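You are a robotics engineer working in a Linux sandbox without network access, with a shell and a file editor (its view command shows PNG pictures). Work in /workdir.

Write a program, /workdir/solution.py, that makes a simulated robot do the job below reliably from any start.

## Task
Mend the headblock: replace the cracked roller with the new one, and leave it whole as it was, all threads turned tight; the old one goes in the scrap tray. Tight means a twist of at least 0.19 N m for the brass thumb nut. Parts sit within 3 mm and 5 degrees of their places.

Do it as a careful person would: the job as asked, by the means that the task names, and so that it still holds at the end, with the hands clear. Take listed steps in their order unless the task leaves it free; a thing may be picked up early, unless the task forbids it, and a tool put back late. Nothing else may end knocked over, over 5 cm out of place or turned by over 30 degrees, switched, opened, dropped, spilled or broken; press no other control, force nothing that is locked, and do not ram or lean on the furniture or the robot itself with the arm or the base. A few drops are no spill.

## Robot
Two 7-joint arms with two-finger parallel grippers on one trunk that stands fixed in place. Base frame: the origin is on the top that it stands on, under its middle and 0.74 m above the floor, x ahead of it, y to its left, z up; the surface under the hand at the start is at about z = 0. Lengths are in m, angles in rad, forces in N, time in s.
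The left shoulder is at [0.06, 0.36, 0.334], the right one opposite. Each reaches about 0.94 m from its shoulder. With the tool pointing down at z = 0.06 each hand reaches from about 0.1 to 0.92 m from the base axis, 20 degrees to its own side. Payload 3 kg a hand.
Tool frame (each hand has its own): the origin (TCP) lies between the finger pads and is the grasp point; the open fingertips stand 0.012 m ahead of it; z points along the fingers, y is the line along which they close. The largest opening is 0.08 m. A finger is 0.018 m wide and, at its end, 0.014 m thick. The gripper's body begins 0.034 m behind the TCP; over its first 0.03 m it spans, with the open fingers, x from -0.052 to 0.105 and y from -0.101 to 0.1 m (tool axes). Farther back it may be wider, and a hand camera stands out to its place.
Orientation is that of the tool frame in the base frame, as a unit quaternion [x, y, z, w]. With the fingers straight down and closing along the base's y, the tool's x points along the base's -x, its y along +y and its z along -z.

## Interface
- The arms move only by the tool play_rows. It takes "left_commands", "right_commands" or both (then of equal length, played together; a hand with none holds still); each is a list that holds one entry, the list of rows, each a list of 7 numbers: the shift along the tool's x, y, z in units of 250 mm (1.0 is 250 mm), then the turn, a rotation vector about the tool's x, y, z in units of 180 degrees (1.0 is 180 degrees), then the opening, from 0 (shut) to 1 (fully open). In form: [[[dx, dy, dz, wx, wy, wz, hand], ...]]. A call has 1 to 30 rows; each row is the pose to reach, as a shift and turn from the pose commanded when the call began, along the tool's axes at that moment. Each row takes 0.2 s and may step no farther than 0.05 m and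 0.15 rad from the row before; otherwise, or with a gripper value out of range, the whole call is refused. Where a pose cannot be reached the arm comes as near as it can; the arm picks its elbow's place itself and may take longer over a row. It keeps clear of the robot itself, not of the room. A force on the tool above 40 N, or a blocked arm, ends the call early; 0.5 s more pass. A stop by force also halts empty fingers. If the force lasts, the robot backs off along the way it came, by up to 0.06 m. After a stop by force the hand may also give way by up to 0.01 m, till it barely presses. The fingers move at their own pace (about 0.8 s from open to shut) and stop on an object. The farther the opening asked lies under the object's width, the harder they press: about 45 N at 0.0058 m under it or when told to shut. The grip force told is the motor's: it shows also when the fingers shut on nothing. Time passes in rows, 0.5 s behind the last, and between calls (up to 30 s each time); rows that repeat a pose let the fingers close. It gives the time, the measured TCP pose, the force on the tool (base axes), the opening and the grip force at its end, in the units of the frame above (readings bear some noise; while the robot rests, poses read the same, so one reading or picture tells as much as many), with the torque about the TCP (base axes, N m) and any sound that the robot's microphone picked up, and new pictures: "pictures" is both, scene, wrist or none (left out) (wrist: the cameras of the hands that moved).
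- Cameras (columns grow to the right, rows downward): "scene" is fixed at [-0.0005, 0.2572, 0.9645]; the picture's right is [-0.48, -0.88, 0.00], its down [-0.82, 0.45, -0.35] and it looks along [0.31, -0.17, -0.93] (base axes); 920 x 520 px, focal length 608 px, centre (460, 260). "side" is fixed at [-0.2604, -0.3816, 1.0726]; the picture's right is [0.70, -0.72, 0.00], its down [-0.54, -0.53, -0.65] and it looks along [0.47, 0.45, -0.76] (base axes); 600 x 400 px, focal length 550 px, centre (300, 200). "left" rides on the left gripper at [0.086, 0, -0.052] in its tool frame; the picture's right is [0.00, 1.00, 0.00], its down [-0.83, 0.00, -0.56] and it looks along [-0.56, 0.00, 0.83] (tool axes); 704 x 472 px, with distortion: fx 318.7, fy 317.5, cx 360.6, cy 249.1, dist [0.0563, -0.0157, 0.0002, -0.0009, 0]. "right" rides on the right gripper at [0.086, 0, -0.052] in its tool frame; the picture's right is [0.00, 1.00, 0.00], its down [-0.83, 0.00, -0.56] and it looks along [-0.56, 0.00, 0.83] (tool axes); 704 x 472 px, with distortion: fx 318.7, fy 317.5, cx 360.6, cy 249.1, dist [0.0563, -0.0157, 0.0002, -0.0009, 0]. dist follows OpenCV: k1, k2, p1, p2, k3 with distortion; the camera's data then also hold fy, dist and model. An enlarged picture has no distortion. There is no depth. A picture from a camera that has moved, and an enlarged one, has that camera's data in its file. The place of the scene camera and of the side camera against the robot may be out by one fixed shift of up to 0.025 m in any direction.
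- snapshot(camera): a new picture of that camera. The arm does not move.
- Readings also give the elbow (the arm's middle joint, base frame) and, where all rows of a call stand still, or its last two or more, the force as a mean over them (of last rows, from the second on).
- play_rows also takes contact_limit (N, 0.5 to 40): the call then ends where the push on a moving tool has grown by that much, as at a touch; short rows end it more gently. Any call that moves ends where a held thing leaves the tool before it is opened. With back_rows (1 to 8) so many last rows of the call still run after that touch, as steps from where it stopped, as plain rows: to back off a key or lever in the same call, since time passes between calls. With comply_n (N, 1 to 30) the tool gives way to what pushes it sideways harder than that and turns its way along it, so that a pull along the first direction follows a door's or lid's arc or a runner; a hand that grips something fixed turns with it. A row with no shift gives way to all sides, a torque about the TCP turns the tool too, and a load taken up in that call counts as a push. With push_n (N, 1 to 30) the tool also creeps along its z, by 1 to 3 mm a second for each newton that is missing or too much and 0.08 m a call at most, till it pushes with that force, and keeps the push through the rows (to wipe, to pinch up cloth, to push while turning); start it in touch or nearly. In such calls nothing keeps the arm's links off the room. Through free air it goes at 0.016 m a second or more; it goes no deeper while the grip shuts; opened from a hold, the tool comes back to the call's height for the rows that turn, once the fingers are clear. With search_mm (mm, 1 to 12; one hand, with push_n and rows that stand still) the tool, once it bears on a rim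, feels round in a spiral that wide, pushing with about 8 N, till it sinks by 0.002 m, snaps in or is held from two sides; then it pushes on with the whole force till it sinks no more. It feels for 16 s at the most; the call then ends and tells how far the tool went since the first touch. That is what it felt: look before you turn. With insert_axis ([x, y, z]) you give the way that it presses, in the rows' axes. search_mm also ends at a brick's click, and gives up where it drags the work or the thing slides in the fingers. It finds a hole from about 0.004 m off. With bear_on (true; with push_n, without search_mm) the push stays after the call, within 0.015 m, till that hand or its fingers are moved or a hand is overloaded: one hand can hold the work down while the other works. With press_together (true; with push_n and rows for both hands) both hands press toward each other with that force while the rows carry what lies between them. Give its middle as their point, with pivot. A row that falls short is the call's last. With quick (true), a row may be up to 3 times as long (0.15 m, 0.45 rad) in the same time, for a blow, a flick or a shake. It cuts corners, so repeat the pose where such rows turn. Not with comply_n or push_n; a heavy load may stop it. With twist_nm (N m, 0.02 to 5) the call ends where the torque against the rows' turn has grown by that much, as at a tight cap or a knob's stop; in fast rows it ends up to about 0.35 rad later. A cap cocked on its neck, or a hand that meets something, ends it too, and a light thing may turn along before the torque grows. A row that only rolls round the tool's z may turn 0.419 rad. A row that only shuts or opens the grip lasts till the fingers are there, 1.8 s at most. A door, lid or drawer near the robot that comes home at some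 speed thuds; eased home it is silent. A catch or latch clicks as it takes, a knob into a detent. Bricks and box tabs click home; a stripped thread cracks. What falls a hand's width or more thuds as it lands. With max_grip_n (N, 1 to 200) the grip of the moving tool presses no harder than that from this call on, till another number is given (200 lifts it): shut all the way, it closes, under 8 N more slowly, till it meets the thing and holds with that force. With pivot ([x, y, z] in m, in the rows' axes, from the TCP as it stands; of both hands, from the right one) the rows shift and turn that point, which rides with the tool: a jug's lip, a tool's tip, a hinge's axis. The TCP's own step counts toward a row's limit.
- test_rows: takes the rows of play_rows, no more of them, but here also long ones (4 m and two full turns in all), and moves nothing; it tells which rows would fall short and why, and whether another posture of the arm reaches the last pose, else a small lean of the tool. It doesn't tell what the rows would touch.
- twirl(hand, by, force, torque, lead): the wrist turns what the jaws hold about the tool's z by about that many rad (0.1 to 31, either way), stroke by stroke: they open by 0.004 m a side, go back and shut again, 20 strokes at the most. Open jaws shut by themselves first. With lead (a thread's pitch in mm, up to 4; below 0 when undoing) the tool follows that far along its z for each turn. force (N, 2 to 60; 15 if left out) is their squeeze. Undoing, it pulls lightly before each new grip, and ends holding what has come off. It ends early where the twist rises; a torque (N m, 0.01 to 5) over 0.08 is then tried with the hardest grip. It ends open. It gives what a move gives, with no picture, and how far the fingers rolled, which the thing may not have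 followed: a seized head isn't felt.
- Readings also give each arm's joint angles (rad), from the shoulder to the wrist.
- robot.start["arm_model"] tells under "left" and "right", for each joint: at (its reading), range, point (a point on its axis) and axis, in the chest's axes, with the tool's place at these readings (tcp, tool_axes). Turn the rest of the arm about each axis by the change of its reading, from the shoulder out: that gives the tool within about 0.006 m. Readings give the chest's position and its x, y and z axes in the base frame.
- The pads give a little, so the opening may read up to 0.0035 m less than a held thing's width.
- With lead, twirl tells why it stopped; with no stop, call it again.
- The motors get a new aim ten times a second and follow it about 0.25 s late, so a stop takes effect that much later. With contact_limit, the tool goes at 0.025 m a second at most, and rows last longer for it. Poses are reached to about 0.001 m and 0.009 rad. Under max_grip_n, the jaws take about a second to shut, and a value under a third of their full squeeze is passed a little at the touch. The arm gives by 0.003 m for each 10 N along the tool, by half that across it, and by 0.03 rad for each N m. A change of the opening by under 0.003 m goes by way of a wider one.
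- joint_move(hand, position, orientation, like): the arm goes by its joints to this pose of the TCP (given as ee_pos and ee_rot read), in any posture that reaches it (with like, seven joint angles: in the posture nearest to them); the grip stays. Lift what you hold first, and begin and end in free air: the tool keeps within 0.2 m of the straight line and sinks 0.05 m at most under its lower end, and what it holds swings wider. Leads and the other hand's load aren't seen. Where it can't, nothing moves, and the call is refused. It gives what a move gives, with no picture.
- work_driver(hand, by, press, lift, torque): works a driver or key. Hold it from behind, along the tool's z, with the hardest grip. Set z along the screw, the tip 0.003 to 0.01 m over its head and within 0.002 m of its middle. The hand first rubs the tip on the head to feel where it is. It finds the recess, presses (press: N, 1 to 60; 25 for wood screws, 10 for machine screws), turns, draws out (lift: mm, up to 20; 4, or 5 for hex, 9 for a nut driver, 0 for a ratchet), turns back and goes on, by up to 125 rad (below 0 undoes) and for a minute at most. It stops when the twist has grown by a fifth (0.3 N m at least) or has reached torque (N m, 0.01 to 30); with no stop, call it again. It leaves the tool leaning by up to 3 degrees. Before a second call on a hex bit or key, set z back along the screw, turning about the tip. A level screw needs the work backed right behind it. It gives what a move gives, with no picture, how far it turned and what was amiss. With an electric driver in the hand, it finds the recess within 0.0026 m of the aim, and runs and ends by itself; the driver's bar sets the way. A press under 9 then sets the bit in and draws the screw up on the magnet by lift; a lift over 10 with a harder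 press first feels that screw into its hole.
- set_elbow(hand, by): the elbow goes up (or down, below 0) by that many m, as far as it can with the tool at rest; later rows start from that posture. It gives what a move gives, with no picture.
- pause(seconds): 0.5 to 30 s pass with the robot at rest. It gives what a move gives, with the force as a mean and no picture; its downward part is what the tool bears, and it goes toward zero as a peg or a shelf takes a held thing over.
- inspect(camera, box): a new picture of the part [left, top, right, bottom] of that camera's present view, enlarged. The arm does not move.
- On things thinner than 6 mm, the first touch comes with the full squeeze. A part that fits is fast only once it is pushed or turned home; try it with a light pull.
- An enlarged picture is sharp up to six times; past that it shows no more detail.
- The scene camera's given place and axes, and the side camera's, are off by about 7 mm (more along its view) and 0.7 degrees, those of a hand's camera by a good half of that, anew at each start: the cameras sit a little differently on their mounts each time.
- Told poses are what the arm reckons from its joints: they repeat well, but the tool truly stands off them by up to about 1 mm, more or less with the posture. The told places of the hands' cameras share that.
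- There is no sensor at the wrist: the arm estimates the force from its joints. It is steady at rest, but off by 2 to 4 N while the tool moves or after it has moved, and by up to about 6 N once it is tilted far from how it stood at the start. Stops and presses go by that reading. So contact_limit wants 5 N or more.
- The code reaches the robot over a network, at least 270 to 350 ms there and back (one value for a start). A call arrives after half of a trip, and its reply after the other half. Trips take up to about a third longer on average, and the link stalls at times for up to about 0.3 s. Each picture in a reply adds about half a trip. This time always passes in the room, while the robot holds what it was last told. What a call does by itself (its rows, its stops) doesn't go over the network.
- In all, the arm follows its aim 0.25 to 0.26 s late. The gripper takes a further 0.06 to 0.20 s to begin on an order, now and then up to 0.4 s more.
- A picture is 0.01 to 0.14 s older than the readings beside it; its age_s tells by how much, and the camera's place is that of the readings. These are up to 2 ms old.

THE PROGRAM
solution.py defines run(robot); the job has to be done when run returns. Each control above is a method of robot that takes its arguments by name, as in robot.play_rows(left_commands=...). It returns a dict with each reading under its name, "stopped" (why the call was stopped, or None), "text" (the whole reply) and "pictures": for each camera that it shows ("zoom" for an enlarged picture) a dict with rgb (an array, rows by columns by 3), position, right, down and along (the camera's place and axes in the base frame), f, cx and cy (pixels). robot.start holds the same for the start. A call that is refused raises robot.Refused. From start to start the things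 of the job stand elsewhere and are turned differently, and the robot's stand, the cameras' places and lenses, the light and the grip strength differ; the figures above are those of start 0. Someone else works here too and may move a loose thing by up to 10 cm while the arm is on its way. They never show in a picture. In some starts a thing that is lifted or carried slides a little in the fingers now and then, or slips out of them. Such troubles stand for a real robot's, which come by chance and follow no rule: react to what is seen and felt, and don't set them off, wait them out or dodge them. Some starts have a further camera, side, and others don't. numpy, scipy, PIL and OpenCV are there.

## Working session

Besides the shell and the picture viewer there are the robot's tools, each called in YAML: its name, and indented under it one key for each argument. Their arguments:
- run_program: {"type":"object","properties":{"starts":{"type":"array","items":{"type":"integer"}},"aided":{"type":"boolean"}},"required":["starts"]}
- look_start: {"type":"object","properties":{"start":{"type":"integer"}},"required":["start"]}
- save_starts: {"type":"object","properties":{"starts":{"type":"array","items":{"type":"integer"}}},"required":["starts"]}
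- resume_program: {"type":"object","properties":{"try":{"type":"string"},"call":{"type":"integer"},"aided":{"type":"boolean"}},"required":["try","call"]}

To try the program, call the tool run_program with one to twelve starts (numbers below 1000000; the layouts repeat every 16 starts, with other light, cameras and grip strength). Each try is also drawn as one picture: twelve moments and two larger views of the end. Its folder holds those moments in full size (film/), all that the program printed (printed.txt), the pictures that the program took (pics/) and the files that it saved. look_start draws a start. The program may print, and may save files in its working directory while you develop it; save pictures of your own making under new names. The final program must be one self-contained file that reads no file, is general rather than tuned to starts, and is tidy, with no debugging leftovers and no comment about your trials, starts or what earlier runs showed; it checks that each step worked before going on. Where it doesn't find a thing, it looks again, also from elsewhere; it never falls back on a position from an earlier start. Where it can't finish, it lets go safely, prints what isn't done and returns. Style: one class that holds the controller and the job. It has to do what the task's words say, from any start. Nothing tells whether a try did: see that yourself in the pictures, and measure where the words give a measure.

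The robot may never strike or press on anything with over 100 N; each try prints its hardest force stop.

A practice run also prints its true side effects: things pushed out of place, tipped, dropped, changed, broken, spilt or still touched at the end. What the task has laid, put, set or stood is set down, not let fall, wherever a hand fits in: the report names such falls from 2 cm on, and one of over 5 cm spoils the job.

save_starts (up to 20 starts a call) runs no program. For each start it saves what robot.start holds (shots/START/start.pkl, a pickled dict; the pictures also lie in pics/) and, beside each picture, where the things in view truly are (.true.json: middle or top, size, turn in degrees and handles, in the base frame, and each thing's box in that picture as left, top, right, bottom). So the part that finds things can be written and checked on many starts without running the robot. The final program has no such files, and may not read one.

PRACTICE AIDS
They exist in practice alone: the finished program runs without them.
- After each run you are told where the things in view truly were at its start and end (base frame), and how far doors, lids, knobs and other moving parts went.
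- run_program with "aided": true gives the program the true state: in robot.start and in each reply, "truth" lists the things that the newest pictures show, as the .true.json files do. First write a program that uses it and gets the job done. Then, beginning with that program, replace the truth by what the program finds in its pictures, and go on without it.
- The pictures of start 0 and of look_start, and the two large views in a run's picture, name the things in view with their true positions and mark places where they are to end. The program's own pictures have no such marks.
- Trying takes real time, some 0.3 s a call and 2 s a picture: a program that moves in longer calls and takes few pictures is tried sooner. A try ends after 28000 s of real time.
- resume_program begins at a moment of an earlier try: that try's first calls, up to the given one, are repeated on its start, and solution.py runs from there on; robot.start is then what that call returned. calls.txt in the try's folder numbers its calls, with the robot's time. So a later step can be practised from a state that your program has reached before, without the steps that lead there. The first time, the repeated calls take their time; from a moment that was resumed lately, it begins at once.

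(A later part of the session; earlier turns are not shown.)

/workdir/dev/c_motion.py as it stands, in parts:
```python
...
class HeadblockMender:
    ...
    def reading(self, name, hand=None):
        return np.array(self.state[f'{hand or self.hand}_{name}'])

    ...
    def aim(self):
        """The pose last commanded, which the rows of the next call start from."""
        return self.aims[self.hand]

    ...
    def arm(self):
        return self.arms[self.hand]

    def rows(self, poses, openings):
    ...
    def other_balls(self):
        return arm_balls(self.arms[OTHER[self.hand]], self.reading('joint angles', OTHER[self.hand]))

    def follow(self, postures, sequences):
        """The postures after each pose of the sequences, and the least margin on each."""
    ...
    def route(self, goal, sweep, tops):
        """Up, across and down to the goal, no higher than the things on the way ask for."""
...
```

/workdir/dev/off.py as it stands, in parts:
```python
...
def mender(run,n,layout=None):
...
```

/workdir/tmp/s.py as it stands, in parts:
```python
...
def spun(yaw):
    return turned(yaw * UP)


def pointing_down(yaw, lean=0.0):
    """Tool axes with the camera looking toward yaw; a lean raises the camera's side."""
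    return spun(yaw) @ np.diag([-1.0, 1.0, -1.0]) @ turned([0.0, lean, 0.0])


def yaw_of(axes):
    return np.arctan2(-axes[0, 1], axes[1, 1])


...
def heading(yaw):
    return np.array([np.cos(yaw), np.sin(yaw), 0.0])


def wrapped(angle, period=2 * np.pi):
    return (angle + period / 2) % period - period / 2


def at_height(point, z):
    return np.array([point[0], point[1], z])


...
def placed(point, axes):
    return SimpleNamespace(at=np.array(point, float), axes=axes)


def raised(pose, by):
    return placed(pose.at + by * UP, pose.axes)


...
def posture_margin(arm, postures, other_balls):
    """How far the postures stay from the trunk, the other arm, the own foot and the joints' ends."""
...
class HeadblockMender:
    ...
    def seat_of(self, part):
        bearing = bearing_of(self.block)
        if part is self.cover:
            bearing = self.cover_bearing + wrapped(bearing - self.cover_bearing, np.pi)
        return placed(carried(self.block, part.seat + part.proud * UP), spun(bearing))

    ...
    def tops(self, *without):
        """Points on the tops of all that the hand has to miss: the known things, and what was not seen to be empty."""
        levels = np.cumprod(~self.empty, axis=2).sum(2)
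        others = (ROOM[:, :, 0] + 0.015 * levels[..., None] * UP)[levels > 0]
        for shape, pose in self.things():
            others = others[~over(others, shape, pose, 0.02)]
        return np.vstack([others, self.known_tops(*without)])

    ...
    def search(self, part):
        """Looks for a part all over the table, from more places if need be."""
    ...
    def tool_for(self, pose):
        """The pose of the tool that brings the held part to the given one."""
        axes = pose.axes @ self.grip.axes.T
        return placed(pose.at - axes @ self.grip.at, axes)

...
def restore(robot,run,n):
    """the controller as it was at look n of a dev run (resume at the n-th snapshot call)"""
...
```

run_program:
  starts: [208,209,210,211,212,213,214,215]

```text
start 208: the program ran to its end; ended at 778 s after 300 calls; force stops 0; side effects: none; picture: runs/042_start208/film.png
truly, at the start (base frame, m): headblock middle [0.311, 0.155, 0.035], turned -96.0 degrees; new roller middle [0.209, 0.159, 0.01], turned -91.0 degrees; head cover middle [0.311, 0.155, 0.053], turned -96.0 degrees; brass thumb nut middle [0.319, 0.233, 0.065], turned -96.0 degrees; brass thumb nut middle [0.303, 0.078, 0.065], turned -96.0 degrees; cracked roller middle [0.296, 0.121, 0.034], turned -96.0 degrees; scrap tray top [0.183, -0.045, 0.004], turned -176.0 degrees; headblock leaflet middle [0.501, 0.133, 0.133], turned -88.0 degrees; green tile block middle [0.51, 0.46, 0.048], turned 89.0 degrees; green tour shirt middle [0.293, 0.591, 0.032], its own corners (two of the hem, then the upper outer ends) [[0.214, 0.587, 0.001], [0.286, 0.595, 0.001], [0.342, 0.493, 0.001], [0.238, 0.668, 0.001]], the middle of its top edge [0.377, 0.569, 0.005], 20%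 lying open; step three key middle [0.477, 0.789, 0.123], slid to -0.0 (shut 0.0, open 0.003); step two key middle [0.435, 0.789, 0.123], slid to -0.0 (shut 0.0, open 0.003); step four key middle [0.519, 0.789, 0.123], slid to -0.0 (shut 0.0, open 0.003); step one key middle [0.393, 0.789, 0.123], slid to -0.0 (shut 0.0, open 0.003); step five key middle [0.561, 0.789, 0.123], slid to -0.0 (shut 0.0, open 0.003); step six key middle [0.603, 0.789, 0.123], slid to -0.0 (shut 0.0, open 0.003)
truly, at the end (base frame, m): headblock middle [0.31, 0.156, 0.035], turned -96.0 degrees; new roller middle [0.294, 0.122, 0.034], turned -126.0 degrees; head cover middle [0.31, 0.157, 0.052], turned -96.0 degrees; brass thumb nut middle [0.318, 0.234, 0.065], turned 95.0 degrees; brass thumb nut middle [0.302, 0.079, 0.065], turned -162.0 degrees; cracked roller middle [0.184, -0.043, 0.014], turned 56.0 degrees; scrap tray top [0.183, -0.045, 0.004], turned -176.0 degrees; scrap tray middle [0.183, -0.045, 0.014], turned -176.0 degrees; headblock leaflet middle [0.501, 0.133, 0.133], turned -88.0 degrees; red tour shirt middle [0.287, -0.369, 0.032], its own corners (two of the hem, then the upper outer ends) [[0.366, -0.365, 0.001], [0.294, -0.373, 0.001], [0.238, -0.271, 0.001], [0.342, -0.446, 0.001]], the middle of its top edge [0.203, -0.347, 0.005], 20% lying open; green spares tray middle [0.22, 0.361, 0.006], turned -78.0 degrees; green tile block middle [0.51, 0.46, 0.048], turned 89.0 degrees; step five key middle [0.561, 0.789, 0.123], slid to -0.0 (shut 0.0, open 0.003); step six key middle [0.603, 0.789, 0.123], slid to -0.0 (shut 0.0, open 0.003)
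truly, parts that move: step three key slides from 0 (shut) to 3 (open) mm: -0 at the start, -0 to -0 on the way, -0 at the end; step two key slides from 0 (shut) to 3 (open) mm: -0 at the start, -0 to -0 on the way, -0 at the end; step four key slides from 0 (shut) to 3 (open) mm: -0 at the start, -0 to -0 on the way, -0 at the end; step one key slides from 0 (shut) to 3 (open) mm: -0 at the start, -0 to -0 on the way, -0 at the end; step five key slides from 0 (shut) to 3 (open) mm: -0 at the start, -0 to -0 on the way, -0 at the end; step six key slides from 0 (shut) to 3 (open) mm: -0 at the start, -0 to -0 on the way, -0 at the end
The headblock is mended.

start 209: the program ran to its end; ended at 884 s after 355 calls; force stops 0; side effects: none; picture: runs/042_start209/film.png
truly, at the start (base frame, m): headblock middle [0.308, 0.093, 0.035], turned -122.0 degrees; new roller middle [0.303, 0.262, 0.01], turned -50.0 degrees; head cover middle [0.308, 0.093, 0.053], turned -122.0 degrees; brass thumb nut middle [0.35, 0.16, 0.065], turned -122.0 degrees; brass thumb nut middle [0.267, 0.027, 0.065], turned -122.0 degrees; cracked roller middle [0.279, 0.069, 0.034], turned -122.0 degrees; scrap tray top [0.308, -0.149, 0.004], turned -90.0 degrees; headblock leaflet middle [0.544, 0.193, 0.133], turned -97.0 degrees; green tile block middle [0.56, 0.46, 0.048], turned 89.0 degrees; green spares tray middle [0.304, 0.376, 0.006], turned -94.0 degrees; green tour shirt middle [0.343, 0.591, 0.032], its own corners (two of the hem, then the upper outer ends) [[0.264, 0.587, 0.001], [0.336, 0.595, 0.001], [0.392, 0.493, 0.001], [0.288, 0.668, 0.001]], the middle of its top edge [0.427, 0.569, 0.005], 20% lying open
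truly, at the end (base frame, m): headblock middle [0.309, 0.091, 0.035], turned -122.0 degrees; new roller middle [0.28, 0.067, 0.034], turned -17.0 degrees; head cover middle [0.309, 0.092, 0.052], turned -122.0 degrees; brass thumb nut middle [0.35, 0.158, 0.065], turned 164.0 degrees; brass thumb nut middle [0.268, 0.025, 0.065], turned -92.0 degrees; cracked roller middle [0.307, -0.15, 0.014], turned 155.0 degrees; scrap tray top [0.308, -0.149, 0.004], turned -90.0 degrees; scrap tray middle [0.308, -0.149, 0.014], turned -90.0 degrees; red tour shirt middle [0.337, -0.369, 0.032], its own corners (two of the hem, then the upper outer ends) [[0.416, -0.365, 0.001], [0.344, -0.373, 0.001], [0.288, -0.271, 0.001], [0.392, -0.446, 0.001]], the middle of its top edge [0.253, -0.347, 0.005], 20% lying open; red pedal lead middle [0.305, -0.491, -0.009]; yellow pedal lead middle [0.305, -0.507, -0.009]; green pedal lead middle [0.305, -0.523, -0.009]; headblock leaflet middle [0.544, 0.193, 0.133], turned -97.0 degrees; blue pedal lead middle [0.305, -0.54, -0.009]; green tile block middle [0.56, 0.46, 0.048], turned 89.0 degrees; step four key middle [0.569, 0.789, 0.123], slid to -0.0 (shut 0.0, open 0.003)
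truly, parts that move: step four key slides from 0 (shut) to 3 (open) mm: -0 at the start, -0 to -0 on the way, -0 at the end; step five key slides from 0 (shut) to 3 (open) mm: -0 at the start, -0 to -0 on the way, -0 at the end
put the cover on: the arm finds no way to the cover.
The headblock is mended.

start 210: the program ran to its end; ended at 825 s after 305 calls; force stops 0; side effects: none; picture: runs/042_start210/film.png
truly, at the start (base frame, m): headblock middle [0.366, 0.168, 0.035], turned -88.0 degrees; new roller middle [0.256, 0.208, 0.01], turned -175.0 degrees; head cover middle [0.366, 0.168, 0.053], turned -88.0 degrees; brass thumb nut middle [0.363, 0.246, 0.065], turned -88.0 degrees; brass thumb nut middle [0.369, 0.09, 0.065], turned -88.0 degrees; cracked roller middle [0.355, 0.131, 0.034], turned -88.0 degrees; scrap tray top [0.288, -0.103, 0.004], turned 72.0 degrees; headblock leaflet middle [0.538, 0.107, 0.133], turned -90.0 degrees; green tile block middle [0.56, 0.46, 0.048], turned 89.0 degrees; green spares tray middle [0.296, 0.38, 0.006], turned -82.0 degrees; green tour shirt middle [0.343, 0.591, 0.032], its own corners (two of the hem, then the upper outer ends) [[0.264, 0.587, 0.001], [0.336, 0.595, 0.001], [0.392, 0.493, 0.001], [0.288, 0.668, 0.001]], the middle of its top edge [0.427, 0.569, 0.005], 20% lying open
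truly, at the end (base frame, m): headblock middle [0.367, 0.168, 0.035], turned -88.0 degrees; new roller middle [0.357, 0.131, 0.034], turned 150.0 degrees; head cover middle [0.367, 0.167, 0.052], turned -87.0 degrees; brass thumb nut middle [0.364, 0.245, 0.065], turned -79.0 degrees; brass thumb nut middle [0.371, 0.09, 0.065], turned -120.0 degrees; cracked roller middle [0.288, -0.101, 0.014], turned -115.0 degrees; scrap tray top [0.288, -0.103, 0.004], turned 72.0 degrees; scrap tray middle [0.288, -0.103, 0.014], turned 72.0 degrees; red tour shirt middle [0.337, -0.369, 0.032], its own corners (two of the hem, then the upper outer ends) [[0.416, -0.365, 0.001], [0.344, -0.373, 0.001], [0.288, -0.271, 0.001], [0.392, -0.446, 0.001]], the middle of its top edge [0.253, -0.347, 0.005], 20% lying open; headblock leaflet middle [0.538, 0.107, 0.133], turned -90.0 degrees; red pedal lead middle [0.305, -0.491, -0.009]; green tile block middle [0.56, 0.46, 0.048], turned 89.0 degrees; yellow pedal lead middle [0.305, -0.507, -0.009]
The headblock is mended.

start 211: the program ran to its end; ended at 850 s after 335 calls; force stops 0; side effects: none; picture: runs/042_start211/film.png
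truly, at the start (base frame, m): headblock middle [0.236, 0.025, 0.035], turned -87.0 degrees; new roller middle [0.066, 0.143, 0.01], turned 16.0 degrees; head cover middle [0.236, 0.025, 0.053], turned -87.0 degrees; brass thumb nut middle [0.232, 0.103, 0.065], turned -87.0 degrees; brass thumb nut middle [0.241, -0.053, 0.065], turned -87.0 degrees; cracked roller middle [0.226, -0.011, 0.034], turned -87.0 degrees; scrap tray top [0.236, -0.183, 0.004], turned -84.0 degrees; green tile block middle [0.56, 0.36, 0.048], turned 89.0 degrees; headblock leaflet middle [0.482, -0.008, 0.133], turned -79.0 degrees; scrap tray middle [0.236, -0.183, 0.014], turned -84.0 degrees; green tour shirt middle [0.343, 0.491, 0.032], its own corners (two of the hem, then the upper outer ends) [[0.264, 0.487, 0.001], [0.336, 0.495, 0.001], [0.392, 0.393, 0.001], [0.288, 0.568, 0.001]], the middle of its top edge [0.427, 0.469, 0.005], 20% lying open; green spares tray middle [0.27, 0.26, 0.006], turned -90.0 degrees
truly, at the end (base frame, m): headblock middle [0.237, 0.024, 0.035], turned -88.0 degrees; new roller middle [0.226, -0.013, 0.034], turned -66.0 degrees; head cover middle [0.236, 0.023, 0.052], turned -88.0 degrees; brass thumb nut middle [0.234, 0.101, 0.065], turned -149.0 degrees; brass thumb nut middle [0.24, -0.054, 0.065], turned 121.0 degrees; cracked roller middle [0.237, -0.182, 0.014], turned -55.0 degrees; scrap tray top [0.236, -0.183, 0.004], turned -84.0 degrees; scrap tray middle [0.236, -0.183, 0.014], turned -84.0 degrees; headblock leaflet middle [0.482, -0.008, 0.133], turned -79.0 degrees; red tour shirt middle [0.337, -0.469, 0.032], its own corners (two of the hem, then the upper outer ends) [[0.416, -0.465, 0.001], [0.344, -0.473, 0.001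], [0.288, -0.371, 0.001], [0.392, -0.546, 0.001]], the middle of its top edge [0.253, -0.447, 0.005], 20% lying open
truly, parts that move: step four key slides from 0 (shut) to 3 (open) mm: -0 at the start, -0 to -0 on the way, -0 at the end; step five key slides from 0 (shut) to 3 (open) mm: -0 at the start, -0 to -0 on the way, -0 at the end; step three key slides from 0 (shut) to 3 (open) mm: -0 at the start, -0 to -0 on the way, -0 at the end; step two key slides from 0 (shut) to 3 (open) mm: -0 at the start, -0 to -0 on the way, -0 at the end; step one key slides from 0 (shut) to 3 (open) mm: -0 at the start, -0 to -0 on the way, -0 at the end
The headblock is mended.

start 212: the program ran to its end; ended at 866 s after 342 calls; force stops 0; side effects: none; picture: runs/042_start212/film.png
truly, at the start (base frame, m): headblock middle [0.337, -0.009, 0.035], turned -89.0 degrees; new roller middle [0.235, 0.133, 0.01], turned -106.0 degrees; head cover middle [0.337, -0.009, 0.053], turned -89.0 degrees; brass thumb nut middle [0.337, 0.069, 0.065], turned -89.0 degrees; brass thumb nut middle [0.338, -0.087, 0.065], turned -89.0 degrees; cracked roller middle [0.326, -0.045, 0.034], turned -89.0 degrees; scrap tray top [0.147, -0.086, 0.004], turned -61.0 degrees; green tile block middle [0.56, 0.36, 0.048], turned 89.0 degrees; headblock leaflet middle [0.543, -0.045, 0.133], turned -86.0 degrees; red tour shirt middle [0.337, -0.469, 0.032], its own corners (two of the hem, then the upper outer ends) [[0.416, -0.465, 0.001], [0.344, -0.473, 0.001], [0.288, -0.371, 0.001], [0.392, -0.546, 0.001]], the middle of its top edge [0.253, -0.447, 0.005], 20% lying open; green spares tray middle [0.326, 0.262, 0.006], turned -107.0 degrees
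truly, at the end (base frame, m): headblock middle [0.339, -0.01, 0.035], turned -90.0 degrees; new roller middle [0.327, -0.046, 0.034], turned -100.0 degrees; head cover middle [0.338, -0.01, 0.052], turned -90.0 degrees; brass thumb nut middle [0.338, 0.068, 0.065], turned 145.0 degrees; brass thumb nut middle [0.339, -0.088, 0.065], turned 78.0 degrees; cracked roller middle [0.148, -0.084, 0.014], turned 125.0 degrees; scrap tray top [0.147, -0.086, 0.004], turned -61.0 degrees; scrap tray middle [0.147, -0.086, 0.014], turned -61.0 degrees; green spares tray middle [0.326, 0.262, 0.006], turned -107.0 degrees; headblock leaflet middle [0.543, -0.045, 0.133], turned -86.0 degrees
truly, parts that move: step four key slides from 0 (shut) to 3 (open) mm: -0 at the start, -0 to -0 on the way, -0 at the end; step five key slides from 0 (shut) to 3 (open) mm: -0 at the start, -0 to -0 on the way, -0 at the end; step three key slides from 0 (shut) to 3 (open) mm: -0 at the start, -0 to -0 on the way, -0 at the end; step six key slides from 0 (shut) to 3 (open) mm: -0 at the start, -0 to -0 on the way, -0 at the end; step two key slides from 0 (shut) to 3 (open) mm: -0 at the start, -0 to -0 on the way, -0 at the end; step seven key slides from 0 (shut) to 3 (open) mm: -0 at the start, -0 to -0 on the way, -0 at the end; step one key slides from 0 (shut) to 3 (open) mm: -0 at the start, -0 to -0 on the way, -0 at the end; step eight key slides from 0 (shut) to 3 (open) mm: -0 at the start, -0 to -0 on the way, -0 at the end
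The headblock is mended.

start 213: the program ran to its end; ended at 936 s after 381 calls; force stops 0; side effects: none; picture: runs/042_start213/film.png
truly, at the start (base frame, m): headblock middle [0.216, 0.125, 0.035], turned -92.0 degrees; new roller middle [0.229, 0.34, 0.014], turned 18.0 degrees; head cover middle [0.216, 0.125, 0.053], turned -92.0 degrees; brass thumb nut middle [0.219, 0.203, 0.065], turned -92.0 degrees; brass thumb nut middle [0.214, 0.047, 0.065], turned -92.0 degrees; cracked roller middle [0.204, 0.089, 0.034], turned -92.0 degrees; scrap tray top [0.229, -0.089, 0.004], turned -65.0 degrees; green tour shirt middle [0.343, 0.591, 0.032], its own corners (two of the hem, then the upper outer ends) [[0.264, 0.587, 0.001], [0.336, 0.595, 0.001], [0.392, 0.493, 0.001], [0.288, 0.668, 0.001]], the middle of its top edge [0.427, 0.569, 0.005], 20% lying open; step one key middle [0.443, 0.789, 0.123], slid to -0.0 (shut 0.0, open 0.003); green tile block middle [0.56, 0.46, 0.048], turned 89.0 degrees; step two key middle [0.485, 0.789, 0.123], slid to -0.0 (shut 0.0, open 0.003); headblock leaflet middle [0.463, 0.12, 0.133], turned -84.0 degrees; step three key middle [0.527, 0.789, 0.123], slid to -0.0 (shut 0.0, open 0.003); step four key middle [0.569, 0.789, 0.123], slid to -0.0 (shut 0.0, open 0.003); green spares tray middle [0.265, 0.34, 0.006], turned -90.0 degrees; step five key middle [0.611, 0.789, 0.123], slid to -0.0 (shut 0.0, open 0.003)
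truly, at the end (base frame, m): headblock middle [0.217, 0.122, 0.035], turned -91.0 degrees; new roller middle [0.204, 0.086, 0.034], turned -42.0 degrees; head cover middle [0.217, 0.122, 0.052], turned -91.0 degrees; brass thumb nut middle [0.219, 0.2, 0.065], turned 104.0 degrees; brass thumb nut middle [0.215, 0.044, 0.065], turned 30.0 degrees; cracked roller middle [0.23, -0.087, 0.014], turned -175.0 degrees; scrap tray top [0.229, -0.088, 0.004], turned -65.0 degrees; scrap tray middle [0.229, -0.088, 0.014], turned -65.0 degrees; headblock leaflet middle [0.463, 0.12, 0.133], turned -84.0 degrees; red tour shirt middle [0.337, -0.369, 0.032], its own corners (two of the hem, then the upper outer ends) [[0.416, -0.365, 0.001], [0.344, -0.373, 0.001], [0.288, -0.271, 0.001], [0.392, -0.446, 0.001]], the middle of its top edge [0.253, -0.347, 0.005], 20% lying open; green tile block middle [0.56, 0.46, 0.048], turned 89.0 degrees; step four key middle [0.569, 0.789, 0.123], slid to -0.0 (shut 0.0, open 0.003); red pedal lead middle [0.305, -0.491, -0.009]
truly, parts that move: step one key slides from 0 (shut) to 3 (open) mm: -0 at the start, -0 to -0 on the way, -0 at the end; step two key slides from 0 (shut) to 3 (open) mm: -0 at the start, -0 to -0 on the way, -0 at the end; step three key slides from 0 (shut) to 3 (open) mm: -0 at the start, -0 to -0 on the way, -0 at the end; step four key slides from 0 (shut) to 3 (open) mm: -0 at the start, -0 to -0 on the way, -0 at the end; step five key slides from 0 (shut) to 3 (open) mm: -0 at the start, -0 to -0 on the way, -0 at the end; drum machine power switch turns from -7 (shut) to 7 (open) degrees: -7 at the start, -7 to -7 on the way, -7 at the end
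The headblock is mended.

start 214: the program ran to its end; ended at 1323 s after 627 calls; force stops 0; side effects: none; picture: runs/042_start214/film.png
truly, at the start (base frame, m): headblock middle [0.165, 0.107, 0.035], turned -70.0 degrees; new roller middle [0.288, 0.086, 0.01], turned 168.0 degrees; head cover middle [0.165, 0.107, 0.053], turned -70.0 degrees; brass thumb nut middle [0.138, 0.18, 0.065], turned -70.0 degrees; brass thumb nut middle [0.191, 0.033, 0.065], turned -70.0 degrees; cracked roller middle [0.166, 0.069, 0.034], turned -70.0 degrees; scrap tray top [0.285, -0.171, 0.004], turned -78.0 degrees; headblock leaflet middle [0.533, 0.051, 0.133], turned -110.0 degrees; green tile block middle [0.56, 0.41, 0.048], turned 89.0 degrees; green tour shirt middle [0.343, 0.541, 0.032], its own corners (two of the hem, then the upper outer ends) [[0.264, 0.537, 0.001], [0.336, 0.545, 0.001], [0.392, 0.443, 0.001], [0.288, 0.618, 0.001]], the middle of its top edge [0.427, 0.519, 0.005], 20% lying open; step one key middle [0.443, 0.739, 0.123], slid to -0.0 (shut 0.0, open 0.003); step two key middle [0.485, 0.739, 0.123], slid to -0.0 (shut 0.0, open 0.003); step three key middle [0.527, 0.739, 0.123], slid to -0.0 (shut 0.0, open 0.003); step four key middle [0.569, 0.739, 0.123], slid to -0.0 (shut 0.0, open 0.003); step five key middle [0.611, 0.739, 0.123], slid to -0.0 (shut 0.0, open 0.003); green spares tray middle [0.277, 0.325, 0.006], turned -67.0 degrees
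truly, at the end (base frame, m): headblock middle [0.165, 0.104, 0.035], turned -69.0 degrees; new roller middle [0.166, 0.066, 0.034], turned 124.0 degrees; head cover middle [0.165, 0.104, 0.052], turned -69.0 degrees; brass thumb nut middle [0.137, 0.177, 0.065], turned 170.0 degrees; brass thumb nut middle [0.192, 0.031, 0.065], turned -170.0 degrees; cracked roller middle [0.288, -0.168, 0.014], turned -25.0 degrees; scrap tray top [0.285, -0.171, 0.004], turned -78.0 degrees; scrap tray middle [0.285, -0.171, 0.014], turned -78.0 degrees; red tour shirt middle [0.337, -0.419, 0.032], its own corners (two of the hem, then the upper outer ends) [[0.416, -0.415, 0.001], [0.344, -0.423, 0.001], [0.288, -0.321, 0.001], [0.392, -0.496, 0.001]], the middle of its top edge [0.253, -0.397, 0.005], 20% lying open; headblock leaflet middle [0.533, 0.051, 0.133], turned -110.0 degrees; step four key middle [0.569, 0.739, 0.123], slid to -0.0 (shut 0.0, open 0.003); step five key middle [0.611, 0.739, 0.123], slid to -0.0 (shut 0.0, open 0.003); step three key middle [0.527, 0.739, 0.123], slid to -0.0 (shut 0.0, open 0.003); step six key middle [0.653, 0.739, 0.123], slid to -0.0 (shut 0.0, open 0.003); step two key middle [0.485, 0.739, 0.123], slid to -0.0 (shut 0.0, open 0.003); step seven key middle [0.695, 0.739, 0.123], slid to -0.0 (shut 0.0, open 0.003)
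truly, parts that move: step one key slides from 0 (shut) to 3 (open) mm: -0 at the start, -0 to -0 on the way, -0 at the end; step two key slides from 0 (shut) to 3 (open) mm: -0 at the start, -0 to -0 on the way, -0 at the end; step three key slides from 0 (shut) to 3 (open) mm: -0 at the start, -0 to -0 on the way, -0 at the end; step four key slides from 0 (shut) to 3 (open) mm: -0 at the start, -0 to -0 on the way, -0 at the end; step five key slides from 0 (shut) to 3 (open) mm: -0 at the start, -0 to -0 on the way, -0 at the end; step six key slides from 0 (shut) to 3 (open) mm: -0 at the start, -0 to -0 on the way, -0 at the end; step seven key slides from 0 (shut) to 3 (open) mm: -0 at the start, -0 to -0 on the way, -0 at the end
The headblock is mended.

start 215: the program ran to its end; ended at 164 s after 109 calls; force stops 0; side effects: none; picture: runs/042_start215/film.png
truly, at the start (base frame, m): headblock middle [0.165, 0.152, 0.035], turned -85.0 degrees; new roller middle [0.357, 0.176, 0.01], turned -49.0 degrees; head cover middle [0.165, 0.152, 0.053], turned -85.0 degrees; brass thumb nut middle [0.157, 0.23, 0.065], turned -85.0 degrees; brass thumb nut middle [0.172, 0.074, 0.065], turned -85.0 degrees; cracked roller middle [0.156, 0.115, 0.034], turned -85.0 degrees; scrap tray top [0.32, -0.002, 0.004], turned 0.0 degrees; headblock leaflet middle [0.541, 0.1, 0.133], turned -97.0 degrees; green tour shirt middle [0.343, 0.591, 0.032], its own corners (two of the hem, then the upper outer ends) [[0.264, 0.587, 0.001], [0.336, 0.595, 0.001], [0.392, 0.493, 0.001], [0.288, 0.668, 0.001]], the middle of its top edge [0.427, 0.569, 0.005], 20% lying open; step one key middle [0.443, 0.789, 0.123], slid to -0.0 (shut 0.0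, open 0.003); green tile block middle [0.56, 0.46, 0.048], turned 89.0 degrees; fifth c synthesiser key middle [0.275, 0.795, 0.124], turned to -0.0 degrees (shut 0.0, open 4.0); step two key middle [0.485, 0.789, 0.123], slid to -0.0 (shut 0.0, open 0.003); green spares tray middle [0.318, 0.375, 0.006], turned -88.0 degrees; step three key middle [0.527, 0.789, 0.123], slid to -0.0 (shut 0.0, open 0.003); step four key middle [0.569, 0.789, 0.123], slid to -0.0 (shut 0.0, open 0.003)
truly, at the end (base frame, m): headblock middle [0.165, 0.152, 0.035], turned -85.0 degrees; new roller middle [0.357, 0.176, 0.01], turned -49.0 degrees; head cover middle [0.165, 0.152, 0.053], turned -85.0 degrees; brass thumb nut middle [0.157, 0.23, 0.065], turned -85.0 degrees; brass thumb nut middle [0.172, 0.074, 0.065], turned -85.0 degrees; cracked roller middle [0.156, 0.115, 0.034], turned -85.0 degrees; scrap tray top [0.32, -0.002, 0.004], turned 0.0 degrees; headblock leaflet middle [0.541, 0.1, 0.133], turned -97.0 degrees; scrap tray middle [0.32, -0.002, 0.014], turned 0.0 degrees; green tile block middle [0.56, 0.46, 0.048], turned 89.0 degrees; step four key middle [0.569, 0.789, 0.123], slid to -0.0 (shut 0.0, open 0.003)
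truly, parts that move: step one key slides from 0 (shut) to 3 (open) mm: -0 at the start, -0 to -0 on the way, -0 at the end; fifth c synthesiser key turns from 0 (shut) to 4 (open) degrees: -0 at the start, -0 to -0 on the way, -0 at the end; step two key slides from 0 (shut) to 3 (open) mm: -0 at the start, -0 to -0 on the way, -0 at the end; step three key slides from 0 (shut) to 3 (open) mm: -0 at the start, -0 to -0 on the way, -0 at the end; step four key slides from 0 (shut) to 3 (open) mm: -0 at the start, -0 to -0 on the way, -0 at the end
take off the first nut: the arm finds no way to the nut.
take off the first nut: the arm finds no way to the nut.
take off the first nut: the arm finds no way to the nut.
take off the first nut: the arm finds no way to the nut.
take off the first nut: the arm finds no way to the nut.
take off the first nut: the arm finds no way to the nut.
take off the first nut: the arm finds no way to the nut.
take off the first nut: the arm finds no way to the nut.
Not done: take off the first nut; take off the second nut; take off the cover; look into the headblock; put the cracked roller in the scrap tray; put the new roller on; put the cover on; do up the first nut; do up the second nut; see that the cracked roller is still in the tray
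```

```bash
cd /workdir; cat dev/a_geom.py | sed -n 60,200p; grep -v sight runs/042_start215/log.txt | cut -c1-200 | sed -n 1,45p
```

```text
    return np.hypot(first[..., 0] - second[..., 0], first[..., 1] - second[..., 1])


def placed(point, axes):
    return SimpleNamespace(at=np.array(point, float), axes=axes)


def raised(pose, by):
    return placed(pose.at + by * UP, pose.axes)


def backed(tool, by):
    return placed(tool.at - by * tool.axes[:, 2], tool.axes)


def within(frame, pose):
    """The pose in the frame's own axes."""
    return placed((pose.at - frame.at) @ frame.axes, frame.axes.T @ pose.axes)


def joined(frame, pose):
    """The pose, given in the frame's own axes, in the base frame."""
    return placed(frame.at + frame.axes @ pose.at, frame.axes @ pose.axes)


def glide(start, end, step=0.04, turn=0.14, sweep=None):
    """Poses from start (left out) to end; sweep is the change of yaw, if not the shortest."""
    if sweep is None:
        sweep = wrapped(yaw_of(end.axes) - yaw_of(start.axes))
    tilt = turn_between(spun(sweep) @ start.axes, end.axes)
    count = max(np.linalg.norm(end.at - start.at) / step, (abs(sweep) + np.linalg.norm(tilt)) / turn)
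    count = max(1, int(np.ceil(count)))
    return [placed(start.at + share * (end.at - start.at), spun(share * sweep) @ start.axes @ turned(share * tilt))
            for share in np.arange(1, count + 1) / count]


# ---------------------------------------------------------------- the arms and what they must miss

def read_arm(start, hand):
    model, chest = start['arm_model'][hand], np.array(start['chest position'])
    frame = np.array(start['chest axes']).T
    low, high = np.array(model['range']).T
    axes = np.array(model['axis']) @ frame.T
    return SimpleNamespace(
        zero=np.array(model['at']), low=low, high=high, side=SIDE[hand],
        points=np.array(model['point']) @ frame.T + chest, axes=axes / np.linalg.norm(axes, axis=1)[:, None],
        tcp=frame @ model['tcp'] + chest,
        tool=Rotation.from_matrix(frame @ np.array(model['tool_axes']).T).as_matrix())


def forward(arm, postures):
    """Joint points, joint axes, TCP and tool axes for many postures."""
    postures = np.atleast_2d(postures)
    frame, shift = np.tile(np.eye(3), (len(postures), 1, 1)), np.zeros((len(postures), 3))
    points, axes = [], []
    for joint in range(7):
        points.append(frame @ arm.points[joint] + shift)
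        axes.append(frame @ arm.axes[joint])
        frame = frame @ turned(np.outer(postures[:, joint] - arm.zero[joint], arm.axes[joint]))
        shift = points[-1] - frame @ arm.points[joint]
    return np.stack(points, 1), np.stack(axes, 1), frame @ arm.tcp + shift, frame @ arm.tool


def inverse(arm, postures, at, tool_axes, rounds=25):
    """The nearest postures that reach the poses, and by how much each misses."""
    postures = np.atleast_2d(postures).copy()
    for _ in range(rounds):
        points, axes, tcp, tool = forward(arm, postures)
        twist = Rotation.from_matrix(tool_axes @ tool.transpose(0, 2, 1)).as_rotvec()
        error = np.hstack([at - tcp, 0.3 * twist])
        miss = np.linalg.norm(error, axis=1)
        if miss.max() < 3e-4:
            break
        rates = np.concatenate([np.cross(axes, tcp[:, None] - points), 0.3 * axes], 2)
        damped = rates.transpose(0, 2, 1) @ rates + 1e-4 * np.eye(6)
        change = (rates @ np.linalg.solve(damped, error[..., None]))[..., 0]
        change *= np.minimum(1, 0.4 / (np.abs(change).max(1, keepdims=True) + 1e-9))
        postures = np.clip(postures + change, arm.low, arm.high)
    return postures, miss


def seed_posture(arm, pose, swivel):
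    """A rough elbow-up posture for the pose, with the elbow swung outward by swivel."""
    reach = pose.at - arm.points[0]
    bearing = arm.side * np.arctan2(reach[1], reach[0])
    middle = (arm.low[6] + arm.high[6]) / 2
    roll = middle + wrapped(bearing - arm.side * yaw_of(pose.axes) + 0.5 * swivel - middle)
    posture = [bearing - swivel, 0.4, swivel, 2.2, -0.8 * swivel, 0.6, roll]
    return np.clip(posture, arm.low + 0.1, arm.high - 0.1)


def arm_balls(arm, postures):
    """The arm as balls: 7 for its foot and shoulder, then the links, then 9 for the hand."""
    points, axes, tcp, tool = forward(arm, postures)
    shoulder, upper, elbow, wrist = points[:, 0], points[:, 2], points[:, 3], points[:, 5]
    forearm = axes[:, 4] * np.sign(np.sum(axes[:, 4] * (wrist - elbow), 1))[:, None]
    x, y, z = tool[..., 0], tool[..., 1], tool[..., 2]
    balls = [(shoulder - k * UP, r) for k, r in ((0.25, 0.133), (0.19, 0.09), (0.13, 0.075), (0.06, 0.07))]
    balls += [(shoulder + k * axes[:, 1], 0.065) for k in (-0.07, 0, 0.07)]
    balls += [(shoulder + k * (upper - shoulder), 0.065) for k in (0.25, 0.45, 0.65, 0.85)]
    balls += [(elbow + k * axes[:, 3], 0.06) for k in (-0.055, 0, 0.055)]
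    balls += [(wrist - k * forearm, 0.058) for k in (0.33, 0.27, 0.21)]
    balls += [(wrist - k * forearm - 0.075 * axes[:, 5], 0.04) for k in (0.14, 0.07, 0)]
    balls += [(wrist, 0.055)]
    balls += [(tcp - k * z, 0.05) for k in (0.245, 0.19, 0.135)]
    balls += [(tcp - 0.066 * z + k * y, 0.035) for k in (-0.07, -0.035, 0, 0.035, 0.07)]
    balls += [(tcp - 0.062 * z + 0.085 * x, 0.035)]
    return np.stack([centre for centre, _ in balls], 1), np.array([radius for _, radius in balls])


def posture_margin(arm, postures, other_balls):
    """How far the postures stay from the trunk, the other arm, the own foot and the joints' ends."""
    postures = np.atleast_2d(postures)
    centres, radii = arm_balls(arm, postures)
    moving, sizes = centres[:, 7:], radii[7:]
    trunk = np.hypot(moving[..., 0], moving[..., 1]) - 0.03 - sizes
    bracket = np.maximum(np.abs(moving - [0.0, 0.0, 0.05]) - [0.075, 0.035, 0.06], 0)
    bracket = np.linalg.norm(bracket, axis=2) - sizes
    other = np.linalg.norm(moving[:, :, None] - other_balls[0][0], axis=3) - sizes[:, None] - other_balls[1]
    own = np.linalg.norm(centres[:, -10:, None] - centres[:, None, :7], axis=3) - radii[-10:, None] - radii[:7]
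    joints = 0.2 * np.minimum(postures - arm.low, arm.high - postures).min(1)
    return np.min([trunk.min(1), bracket.min(1), other.min((1, 2)), own.min((1, 2)), joints], axis=0)


def hand_margin(pose, opening, tops, load=None):
    """How far the hand stays from the tops of things. Each box is (x, y, half x, half y, lowest z)."""
    local = (tops[apart(tops, pose.at) < 0.3] - pose.at) @ pose.axes
    if not len(local):
        return 0.1
    half = opening / 2
    boxes = [(0, 0, 0.052, 0.101, -0.034), (0.08, 0, 0.032, 0.03, -0.032),
             (0, 0, 0.009, half + 0.014, FINGERTIP), (0, 0, 0.011, half + 0.034, -0.008)]
    boxes = np.array(boxes + ([load] if load else []))
    beyond = np.stack([np.abs(local[:, None, 0] - boxes[:, 0]) - boxes[:, 2],
                       np.abs(local[:, None, 1] - boxes[:, 1]) - boxes[:, 3],
                       local[:, None, 2] - boxes[:, 4]], 2)
    return (np.linalg.norm(np.maximum(beyond, 0), axis=2) + np.minimum(beyond.max(2), 0)).min()


0.0 STEP find the headblock
9.0 look 1 [0.2796 0.0506 0.3596]
13.3 look 2 [ 0.3001 -0.1499  0.4201]
16.3 look 3 [0.3001 0.1207 0.4   ]
16.3 plan 0 margin 0.066 room 0.126 [0.1689 0.1534 0.21  ] yaw 5 lean 0.00
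22.5 look 4 [0.1686 0.153  0.2096]
22.5 plan 0 margin 0.047 room 0.044 [0.1917 0.1521 0.125 ] yaw 5 lean 0.00
25.2 look 5 [0.192  0.1526 0.1253]
25.2 plan 0 margin 0.060 room 0.080 [0.1662 0.1499 0.15  ] yaw 65 lean 0.00
28.9 look 6 [0.1668 0.1499 0.1496]
28.9 plan 0 margin 0.073 room 0.066 [0.1618 0.16   0.14  ] yaw 125 lean 0.00
32.6 look 7 [0.1618 0.1597 0.1402]
32.6 plan 9 margin 0.027 room 0.042 [0.1423 0.1581 0.125 ] yaw 170 lean 0.00
36.0 look 8 [0.1424 0.1574 0.1249]
36.0 plan 0 margin 0.064 room 0.116 [0.1652 0.1539 0.2   ] yaw -175 lean 0.00
38.6 look 9 [0.1648 0.1538 0.1999]
38.6 MOUNT [ 0.4633 -0.0826 -0.3948] [ 2.4491 -3.2183  5.2255] [0.8777 0.7802 0.8464 0.7456 0.8896 0.9005] [0.8528 0.8169 0.7494 0.7555 0.8804 0.8999] [0.1654 0.1518 0.    ]
38.6 STEP take off the first nut
38.6 TROUBLE the arm finds no way to the nut
43.7 STEP take off the first nut
51.5 look 10 [0.2805 0.0497 0.3602]
55.7 look 11 [ 0.2993 -0.1503  0.4201]
58.9 look 12 [0.3005 0.1204 0.3994]
58.9 block q 0.81 s 481 [ 0.1644  0.1517 -0.0001] [-1.0382 -0.0635 -0.0725] turn 0.01 
58.9 TROUBLE the arm finds no way to the nut
63.0 STEP take off the first nut
68.2 look 13 [0.2807 0.0502 0.3594]
72.5 look 14 [ 0.301  -0.1504  0.4198]
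75.7 look 15 [0.2995 0.1202 0.3995]
75.7 block q 0.83 s 492 [0.1644 0.1517 0.0001] [ 0.0731 -0.0032  0.0782] turn -0.00 
75.7 TROUBLE the arm finds no way to the nut
79.8 STEP take off the first nut
85.0 look 16 [0.2803 0.0504 0.361 ]
89.2 look 17 [ 0.3003 -0.1507  0.4208]
92.4 look 18 [0.2993 0.1212 0.3995]
92.4 block q 0.83 s 493 [0.1646 0.1514 0.0001] [ 0.1345 -0.3072  0.1329] turn 0.01 
92.4 TROUBLE the arm finds no way to the nut
96.5 STEP take off the first nut
101.9 look 19 [0.2802 0.0502 0.3602]
106.1 look 20 [ 0.3005 -0.1505  0.4199]
109.2 look 21 [0.2994 0.1207 0.4001]
109.2 block q 0.83 s 489 [0.1645 0.1517 0.0001] [-0.0366  0.2882  0.0616] turn -0.03 
109.2 TROUBLE the arm finds no way to the nut
113.2 STEP take off the first nut
118.4 look 22 [0.2802 0.0497 0.3602]
```

```bash
cd /workdir && grep -v sight runs/042_start209/log.txt | cut -c1-330 | grep -B8 -A22 TROUBLE
```

```text
432.1 fetch cover q 0.94 [ 0.4609 -0.1497  0.0053] [ 0.0291  0.056  -0.1362] 
436.0 lower gap 0.2 off [0.  0.2] [-2.4 -1.1  0.7]
438.0 shut 38 0.0498 35.0 [-1.4  0.8  1.3]
440.0 plan 0 margin 0.142 room 0.016 [0.3936 0.0393 0.12  ] yaw 58 lean 0.00
444.5 look 36 [0.394  0.0395 0.12  ]
444.5 grip cover q 0.91 [ 0.0699 -0.1112 -0.1635 -0.0049 -0.2866 -0.0518] w 0.0498 
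444.5 block q 0.48 s 143 [0.3082 0.0917 0.0002] [-0.2447 -0.1537  0.2468] turn 0.44 
444.5 plan 0 margin 0.134 room 0.009 [0.3082 0.0919 0.0612] yaw 59 lean 0.01
446.9 TROUBLE the arm finds no way to the cover
449.3 plan 16 margin 0.103 room 0.025 [ 0.46   -0.1498  0.0182] yaw 60 lean 0.01
454.3 look 37 [ 0.4605 -0.1502  0.0552]
454.3 grip cover q 0.79 [ 0.0977 -0.0902  0.0315 -0.0034  0.1162  0.0363] w 0.0498 
459.1 stop stopped in row 7 (right hand): the force on the tool changed by as much as was asked; the commanded pose now lies on the row's line, as far along as the tool got [ 0.46   -0.1494  0.0138] [ 0.46   -0.1497  0.0102] [-0.5  0.3  2.3]
459.1 lower gap -0.4 off [0.  0.3] [-0.5  0.3  2.3]
463.1 STEP put the cover on
467.8 look 38 [0.2801 0.0502 0.3602]
472.2 look 39 [ 0.3002 -0.1501  0.4196]
475.5 look 40 [0.3003 0.12   0.3998]
475.5 block q 0.59 s 481 [ 0.3085  0.0918 -0.0001] [ 0.2376  0.1134 -0.1241] turn -0.31 
484.3 HAND left
487.3 plan 0 margin 0.049 room 0.130 [0.3085 0.0918 0.21  ] yaw -32 lean 0.00
489.7 look 41 [0.3082 0.0922 0.2101]
489.7 plan 0 margin 0.052 room 0.050 [0.3266 0.084  0.125 ] yaw -32 lean 0.00
493.1 look 42 [0.3265 0.0832 0.125 ]
493.1 plan 0 margin 0.038 room 0.088 [0.3049 0.097  0.15  ] yaw -92 lean 0.00
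497.8 look 43 [0.3051 0.0974 0.1497]
497.8 plan 0 margin 0.038 room 0.074 [0.3015 0.0921 0.14  ] yaw -152 lean 0.00
502.4 look 44 [0.3014 0.0919 0.1398]
502.4 plan 0 margin 0.028 room 0.050 [0.2915 0.1058 0.125 ] yaw 148 lean 0.00
507.0 look 45 [0.2912 0.1062 0.1248]
507.0 plan 0 margin 0.050 room 0.120 [0.3104 0.0882 0.2   ] yaw 148 lean 0.00
```

```bash
cd /workdir && cat dev/x1.py; ls runs | tail -22 | tr '\n' ' '; awk '$2>440 && $2<450' runs/042_start209/calls.txt; grep -h refused runs/*/log.txt | cut -c1-330 | tail -5; head -c 1500 runs/037_start201/printed.txt
```

```text
def run(robot):
    m=HeadblockMender.__new__(HeadblockMender)
    import pickle
    st=pickle.load(open('/workdir/shots/6/start.pkl','rb'))
    m.robot=robot; m.state=robot.start; m.hand='right'
    m.arms={h:read_arm(st,h) for h in SIDE}
    m.aims={h:m.measured(h) for h in SIDE}; m.openings={h:0.043 for h in SIDE}; m.held=None; m.doubt={h:1 for h in SIDE}
    print(m.aim.at, np.degrees(yaw_of(m.aim.axes)), m.reading('joint angles'), m.reading('joint angles','left'))
    for z in (0.0725,0.0785,0.19):
      for sgn in (1,-1):
        y0=yaw_of(m.aim.axes)
        poses=[placed([0.1396,0.1799,z],pointing_down(y0+sgn*k*np.radians(10))) for k in range(30 if sgn>0 else 12)]
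        r=robot.test_rows(right_commands=m.rows(poses,[0.043]*len(poses)))
        v,_=m.follow(m.reading('joint angles'),[poses])
        print(z,sgn,r['text'][:600])
        print(np.round([posture_margin(m.arm,p,m.other_balls())[0]*1e3 for p in v]))
035_start200 035_start201 035_start202 035_start203 035_start204 035_start205 035_start206 035_start207 036_start201 037_start201 038_start201 039_start124 040_start124 041_start124 042_start208 042_start209 042_start210 042_start211 042_start212 042_start213 042_start214 042_start215 178 440.4 s test_rows
179 444.5 s play_rows
180 444.9 s snapshot
181 446.9 s play_rows
182 449.3 s play_rows
761.0 refused right hand would fall short: row 1, 2 (row 1: the arm would meet the robot's body; short by 0.062 m and 0.0 rad; no clear posture reaches the last pose from here; it does with the tool turned by [0.401, 0.332, 0.0] rad about the base axes)
761.0 refused right hand would fall short: row 2, 3, 4 (row 2: the arm would meet the robot's body; short by 0.0 m and 0.07 rad; no clear posture reaches the last pose from here; it does with the tool turned by [0.192, 0.175, 0.0] rad about the base axes)
761.0 refused right hand would fall short: row 6, 7, 8 (row 6: the arm would meet the other arm; short by 0.0 m and 0.122 rad; no clear posture reaches the last pose from here; it does with the tool turned by [0.401, 0.332, 0.052] rad about the base axes)
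565.0 refused right hand would fall short: row 1, 2 (row 1: the arm would meet the robot's body; short by 0.036 m and 0.0 rad; no clear posture reaches the last pose from here; it does with the tool turned by [0.017, 0.227, 0.122] rad about the base axes)
389.8 refused right hand would fall short: row 9, 10, 11 (row 9: the arm would meet the robot's body; short by 0.006 m and 0.0 rad; another posture of the arm reaches the last pose)
foot -110 [0.164 0.152 0.14  0.176 0.228]
foot -90 [0.156 0.144 0.132 0.172 0.14 ]
foot -60 [0.16  0.144 0.132 0.176 0.144]
foot -30 [0.16  0.144 0.132 0.176 0.144]
foot 0 [0.156 0.144 0.132 0.172 0.14 ]
trunk 0 [0.086 0.074 0.074 0.086 0.074]
trunk 45 [0.086 0.074 0.074 0.086 0.074]
trunk 90 [0.198 0.106 0.198 0.09  0.198]
```

```bash
cd /workdir && cat > tmp/t.py <<'EOF'
exec(open('dev/off.py').read())
m=mender('042_start209',36)
seat=m.seat_of(m.cover); pose=m.tool_for(seat); tops=m.tops()
plans=m.plans([[raised(pose,0.05),raised(pose,0.03),pose]],[0],tops,0.062)
plan=plans[0]; posture=m.reading('joint angles'); print(plan.posture,posture,plan.margin)
goal=plan.poses[0]
sweep=wrapped(yaw_of(goal.axes)-yaw_of(m.aim.axes))
bearings=(plan.posture[0]+plan.posture[2])-(posture[0]+posture[2]); by=m.arm.side*(bearings-(plan.posture[6]-posture[6])); print(sweep,by)
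path=m.route(goal,sweep,tops)
for p in path: print(p.at)
v,mar=m.follow(posture,[path+plan.poses[1:]]); print(mar,[posture_margin(m.arm,q,m.other_balls())[0].round(3) for q in v])
EOF
python3 tmp/t.py
```

```text
[ 0.617   0.318   0.4276  2.3401 -0.2612  0.5253  0.235 ] [-1.295 -0.485  2.204  2.292  0.665  0.658 -0.6  ] 0.13401917425605303
0.0007015964972385547 -0.6993741040793375
[0.3654 0.0569 0.1171]
[0.337  0.0744 0.1142]
[0.3085 0.0919 0.1114]
[-0.0018] [np.float64(0.044), np.float64(0.03), np.float64(0.014), np.float64(0.006), np.float64(-0.002)]
```

```bash
cd /workdir && grep snapshot runs/042_start215/calls.txt | head -9 | tail -1; cat > dev/x2.py <<'EOF'
def run(robot):
    import re, pickle
    m=restore(robot,'042_start215',9)
    foot=m.arms['left'].points[0]; print(foot, m.aim.at, m.reading('joint angles','left'))
    out=[]
    for way in (-80,-53,-20):
      for z in (0.015,0.045,0.072,0.1,0.14,0.19):
        for lean in (0,-0.25,-0.48) if z<0.08 else (0,):
          row=[]
          for rel in range(-90,181,22) if lean==0 else (-66,-33,0,33,66):
            yaw=np.radians(way+90+90+rel)
            y0=yaw_of(m.aim.axes); y0=(y0+np.radians(60))%(2*np.pi)-np.radians(60)
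            ds=np.arange(0.23,0.12,-0.004)
            P=[placed(at_height(foot+d*heading(np.radians(way)),z),pointing_down(yaw,lean)) for d in ds]
            first=placed(P[0].at+0.02*heading(np.radians(way)),spun((yaw-y0)/2)@m.aim.axes)
            t=robot.test_rows(right_commands=m.rows([first]+P,[0.043]*(len(P)+1)))['text']
            g=re.search(r'\(row (\d+): ([^;]*);',t)
            n=int(g.group(1)) if g else 99
            d=ds[min(max(n-2,0),len(ds)-1)]
            out.append((way,z,lean,yaw,d,n,g.group(2) if g else ''))
            row.append('%3d%s'%(d*1e3,' ' if g and 'body' in g.group(2) else 'o' if g and 'other' in g.group(2) else '?'))
          with open('log.txt','a') as f: print(way,z,lean,*row,file=f)
    pickle.dump((out,m.reading('joint angles','left'),m.reading('joint angles')),open('foot.pkl','wb'))
EOF
dev/xp
```

```text
30 38.9 s snapshot
```

resume_program:
  try: "042_start215"
  call: 30

```text
start 215: the program ran to its end; ended at 138 s after 324 calls; force stops 0; side effects: none; picture: runs/043_start215/film.png
truly, at the start (base frame, m): headblock middle [0.165, 0.152, 0.035], turned -85.0 degrees; new roller middle [0.357, 0.176, 0.01], turned -49.0 degrees; head cover middle [0.165, 0.152, 0.053], turned -85.0 degrees; brass thumb nut middle [0.157, 0.23, 0.065], turned -85.0 degrees; brass thumb nut middle [0.172, 0.074, 0.065], turned -85.0 degrees; cracked roller middle [0.156, 0.115, 0.034], turned -85.0 degrees; scrap tray top [0.32, -0.002, 0.004], turned 0.0 degrees; headblock leaflet middle [0.541, 0.1, 0.133], turned -97.0 degrees; green tour shirt middle [0.343, 0.591, 0.032], its own corners (two of the hem, then the upper outer ends) [[0.264, 0.587, 0.001], [0.336, 0.595, 0.001], [0.392, 0.493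, 0.001], [0.288, 0.668, 0.001]], the middle of its top edge [0.427, 0.569, 0.005], 20% lying open; step one key middle [0.443, 0.789, 0.123], slid to -0.0 (shut 0.0, open 0.003); green tile block middle [0.56, 0.46, 0.048], turned 89.0 degrees; fifth c synthesiser key middle [0.275, 0.795, 0.124], turned to -0.0 degrees (shut 0.0, open 4.0); step two key middle [0.485, 0.789, 0.123], slid to -0.0 (shut 0.0, open 0.003); green spares tray middle [0.318, 0.375, 0.006], turned -88.0 degrees; step three key middle [0.527, 0.789, 0.123], slid to -0.0 (shut 0.0, open 0.003); step four key middle [0.569, 0.789, 0.123], slid to -0.0 (shut 0.0, open 0.003)
truly, at the end (base frame, m): headblock middle [0.165, 0.152, 0.035], turned -85.0 degrees; new roller middle [0.357, 0.176, 0.01], turned -49.0 degrees; head cover middle [0.165, 0.152, 0.053], turned -85.0 degrees; brass thumb nut middle [0.157, 0.23, 0.065], turned -85.0 degrees; brass thumb nut middle [0.172, 0.074, 0.065], turned -85.0 degrees; cracked roller middle [0.156, 0.115, 0.034], turned -85.0 degrees; scrap tray top [0.32, -0.002, 0.004], turned 0.0 degrees; scrap tray middle [0.32, -0.002, 0.014], turned 0.0 degrees; green spares tray middle [0.318, 0.375, 0.006], turned -88.0 degrees; headblock leaflet middle [0.541, 0.1, 0.133], turned -97.0 degrees; green tile block middle [0.56, 0.46, 0.048], turned 89.0 degrees; step four key middle [0.569, 0.789, 0.123], slid to -0.0 (shut 0.0, open 0.003)
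truly, parts that move: step one key slides from 0 (shut) to 3 (open) mm: -0 at the start, -0 to -0 on the way, -0 at the end; fifth c synthesiser key turns from 0 (shut) to 4 (open) degrees: -0 at the start, -0 to -0 on the way, -0 at the end; step two key slides from 0 (shut) to 3 (open) mm: -0 at the start, -0 to -0 on the way, -0 at the end; step three key slides from 0 (shut) to 3 (open) mm: -0 at the start, -0 to -0 on the way, -0 at the end; step four key slides from 0 (shut) to 3 (open) mm: -0 at the start, -0 to -0 on the way, -0 at the end
[0.06  0.36  0.334] [0.165 0.154 0.2  ] [ 0.536 -0.094 -0.801  1.752 -0.073  1.445 -0.803]
```

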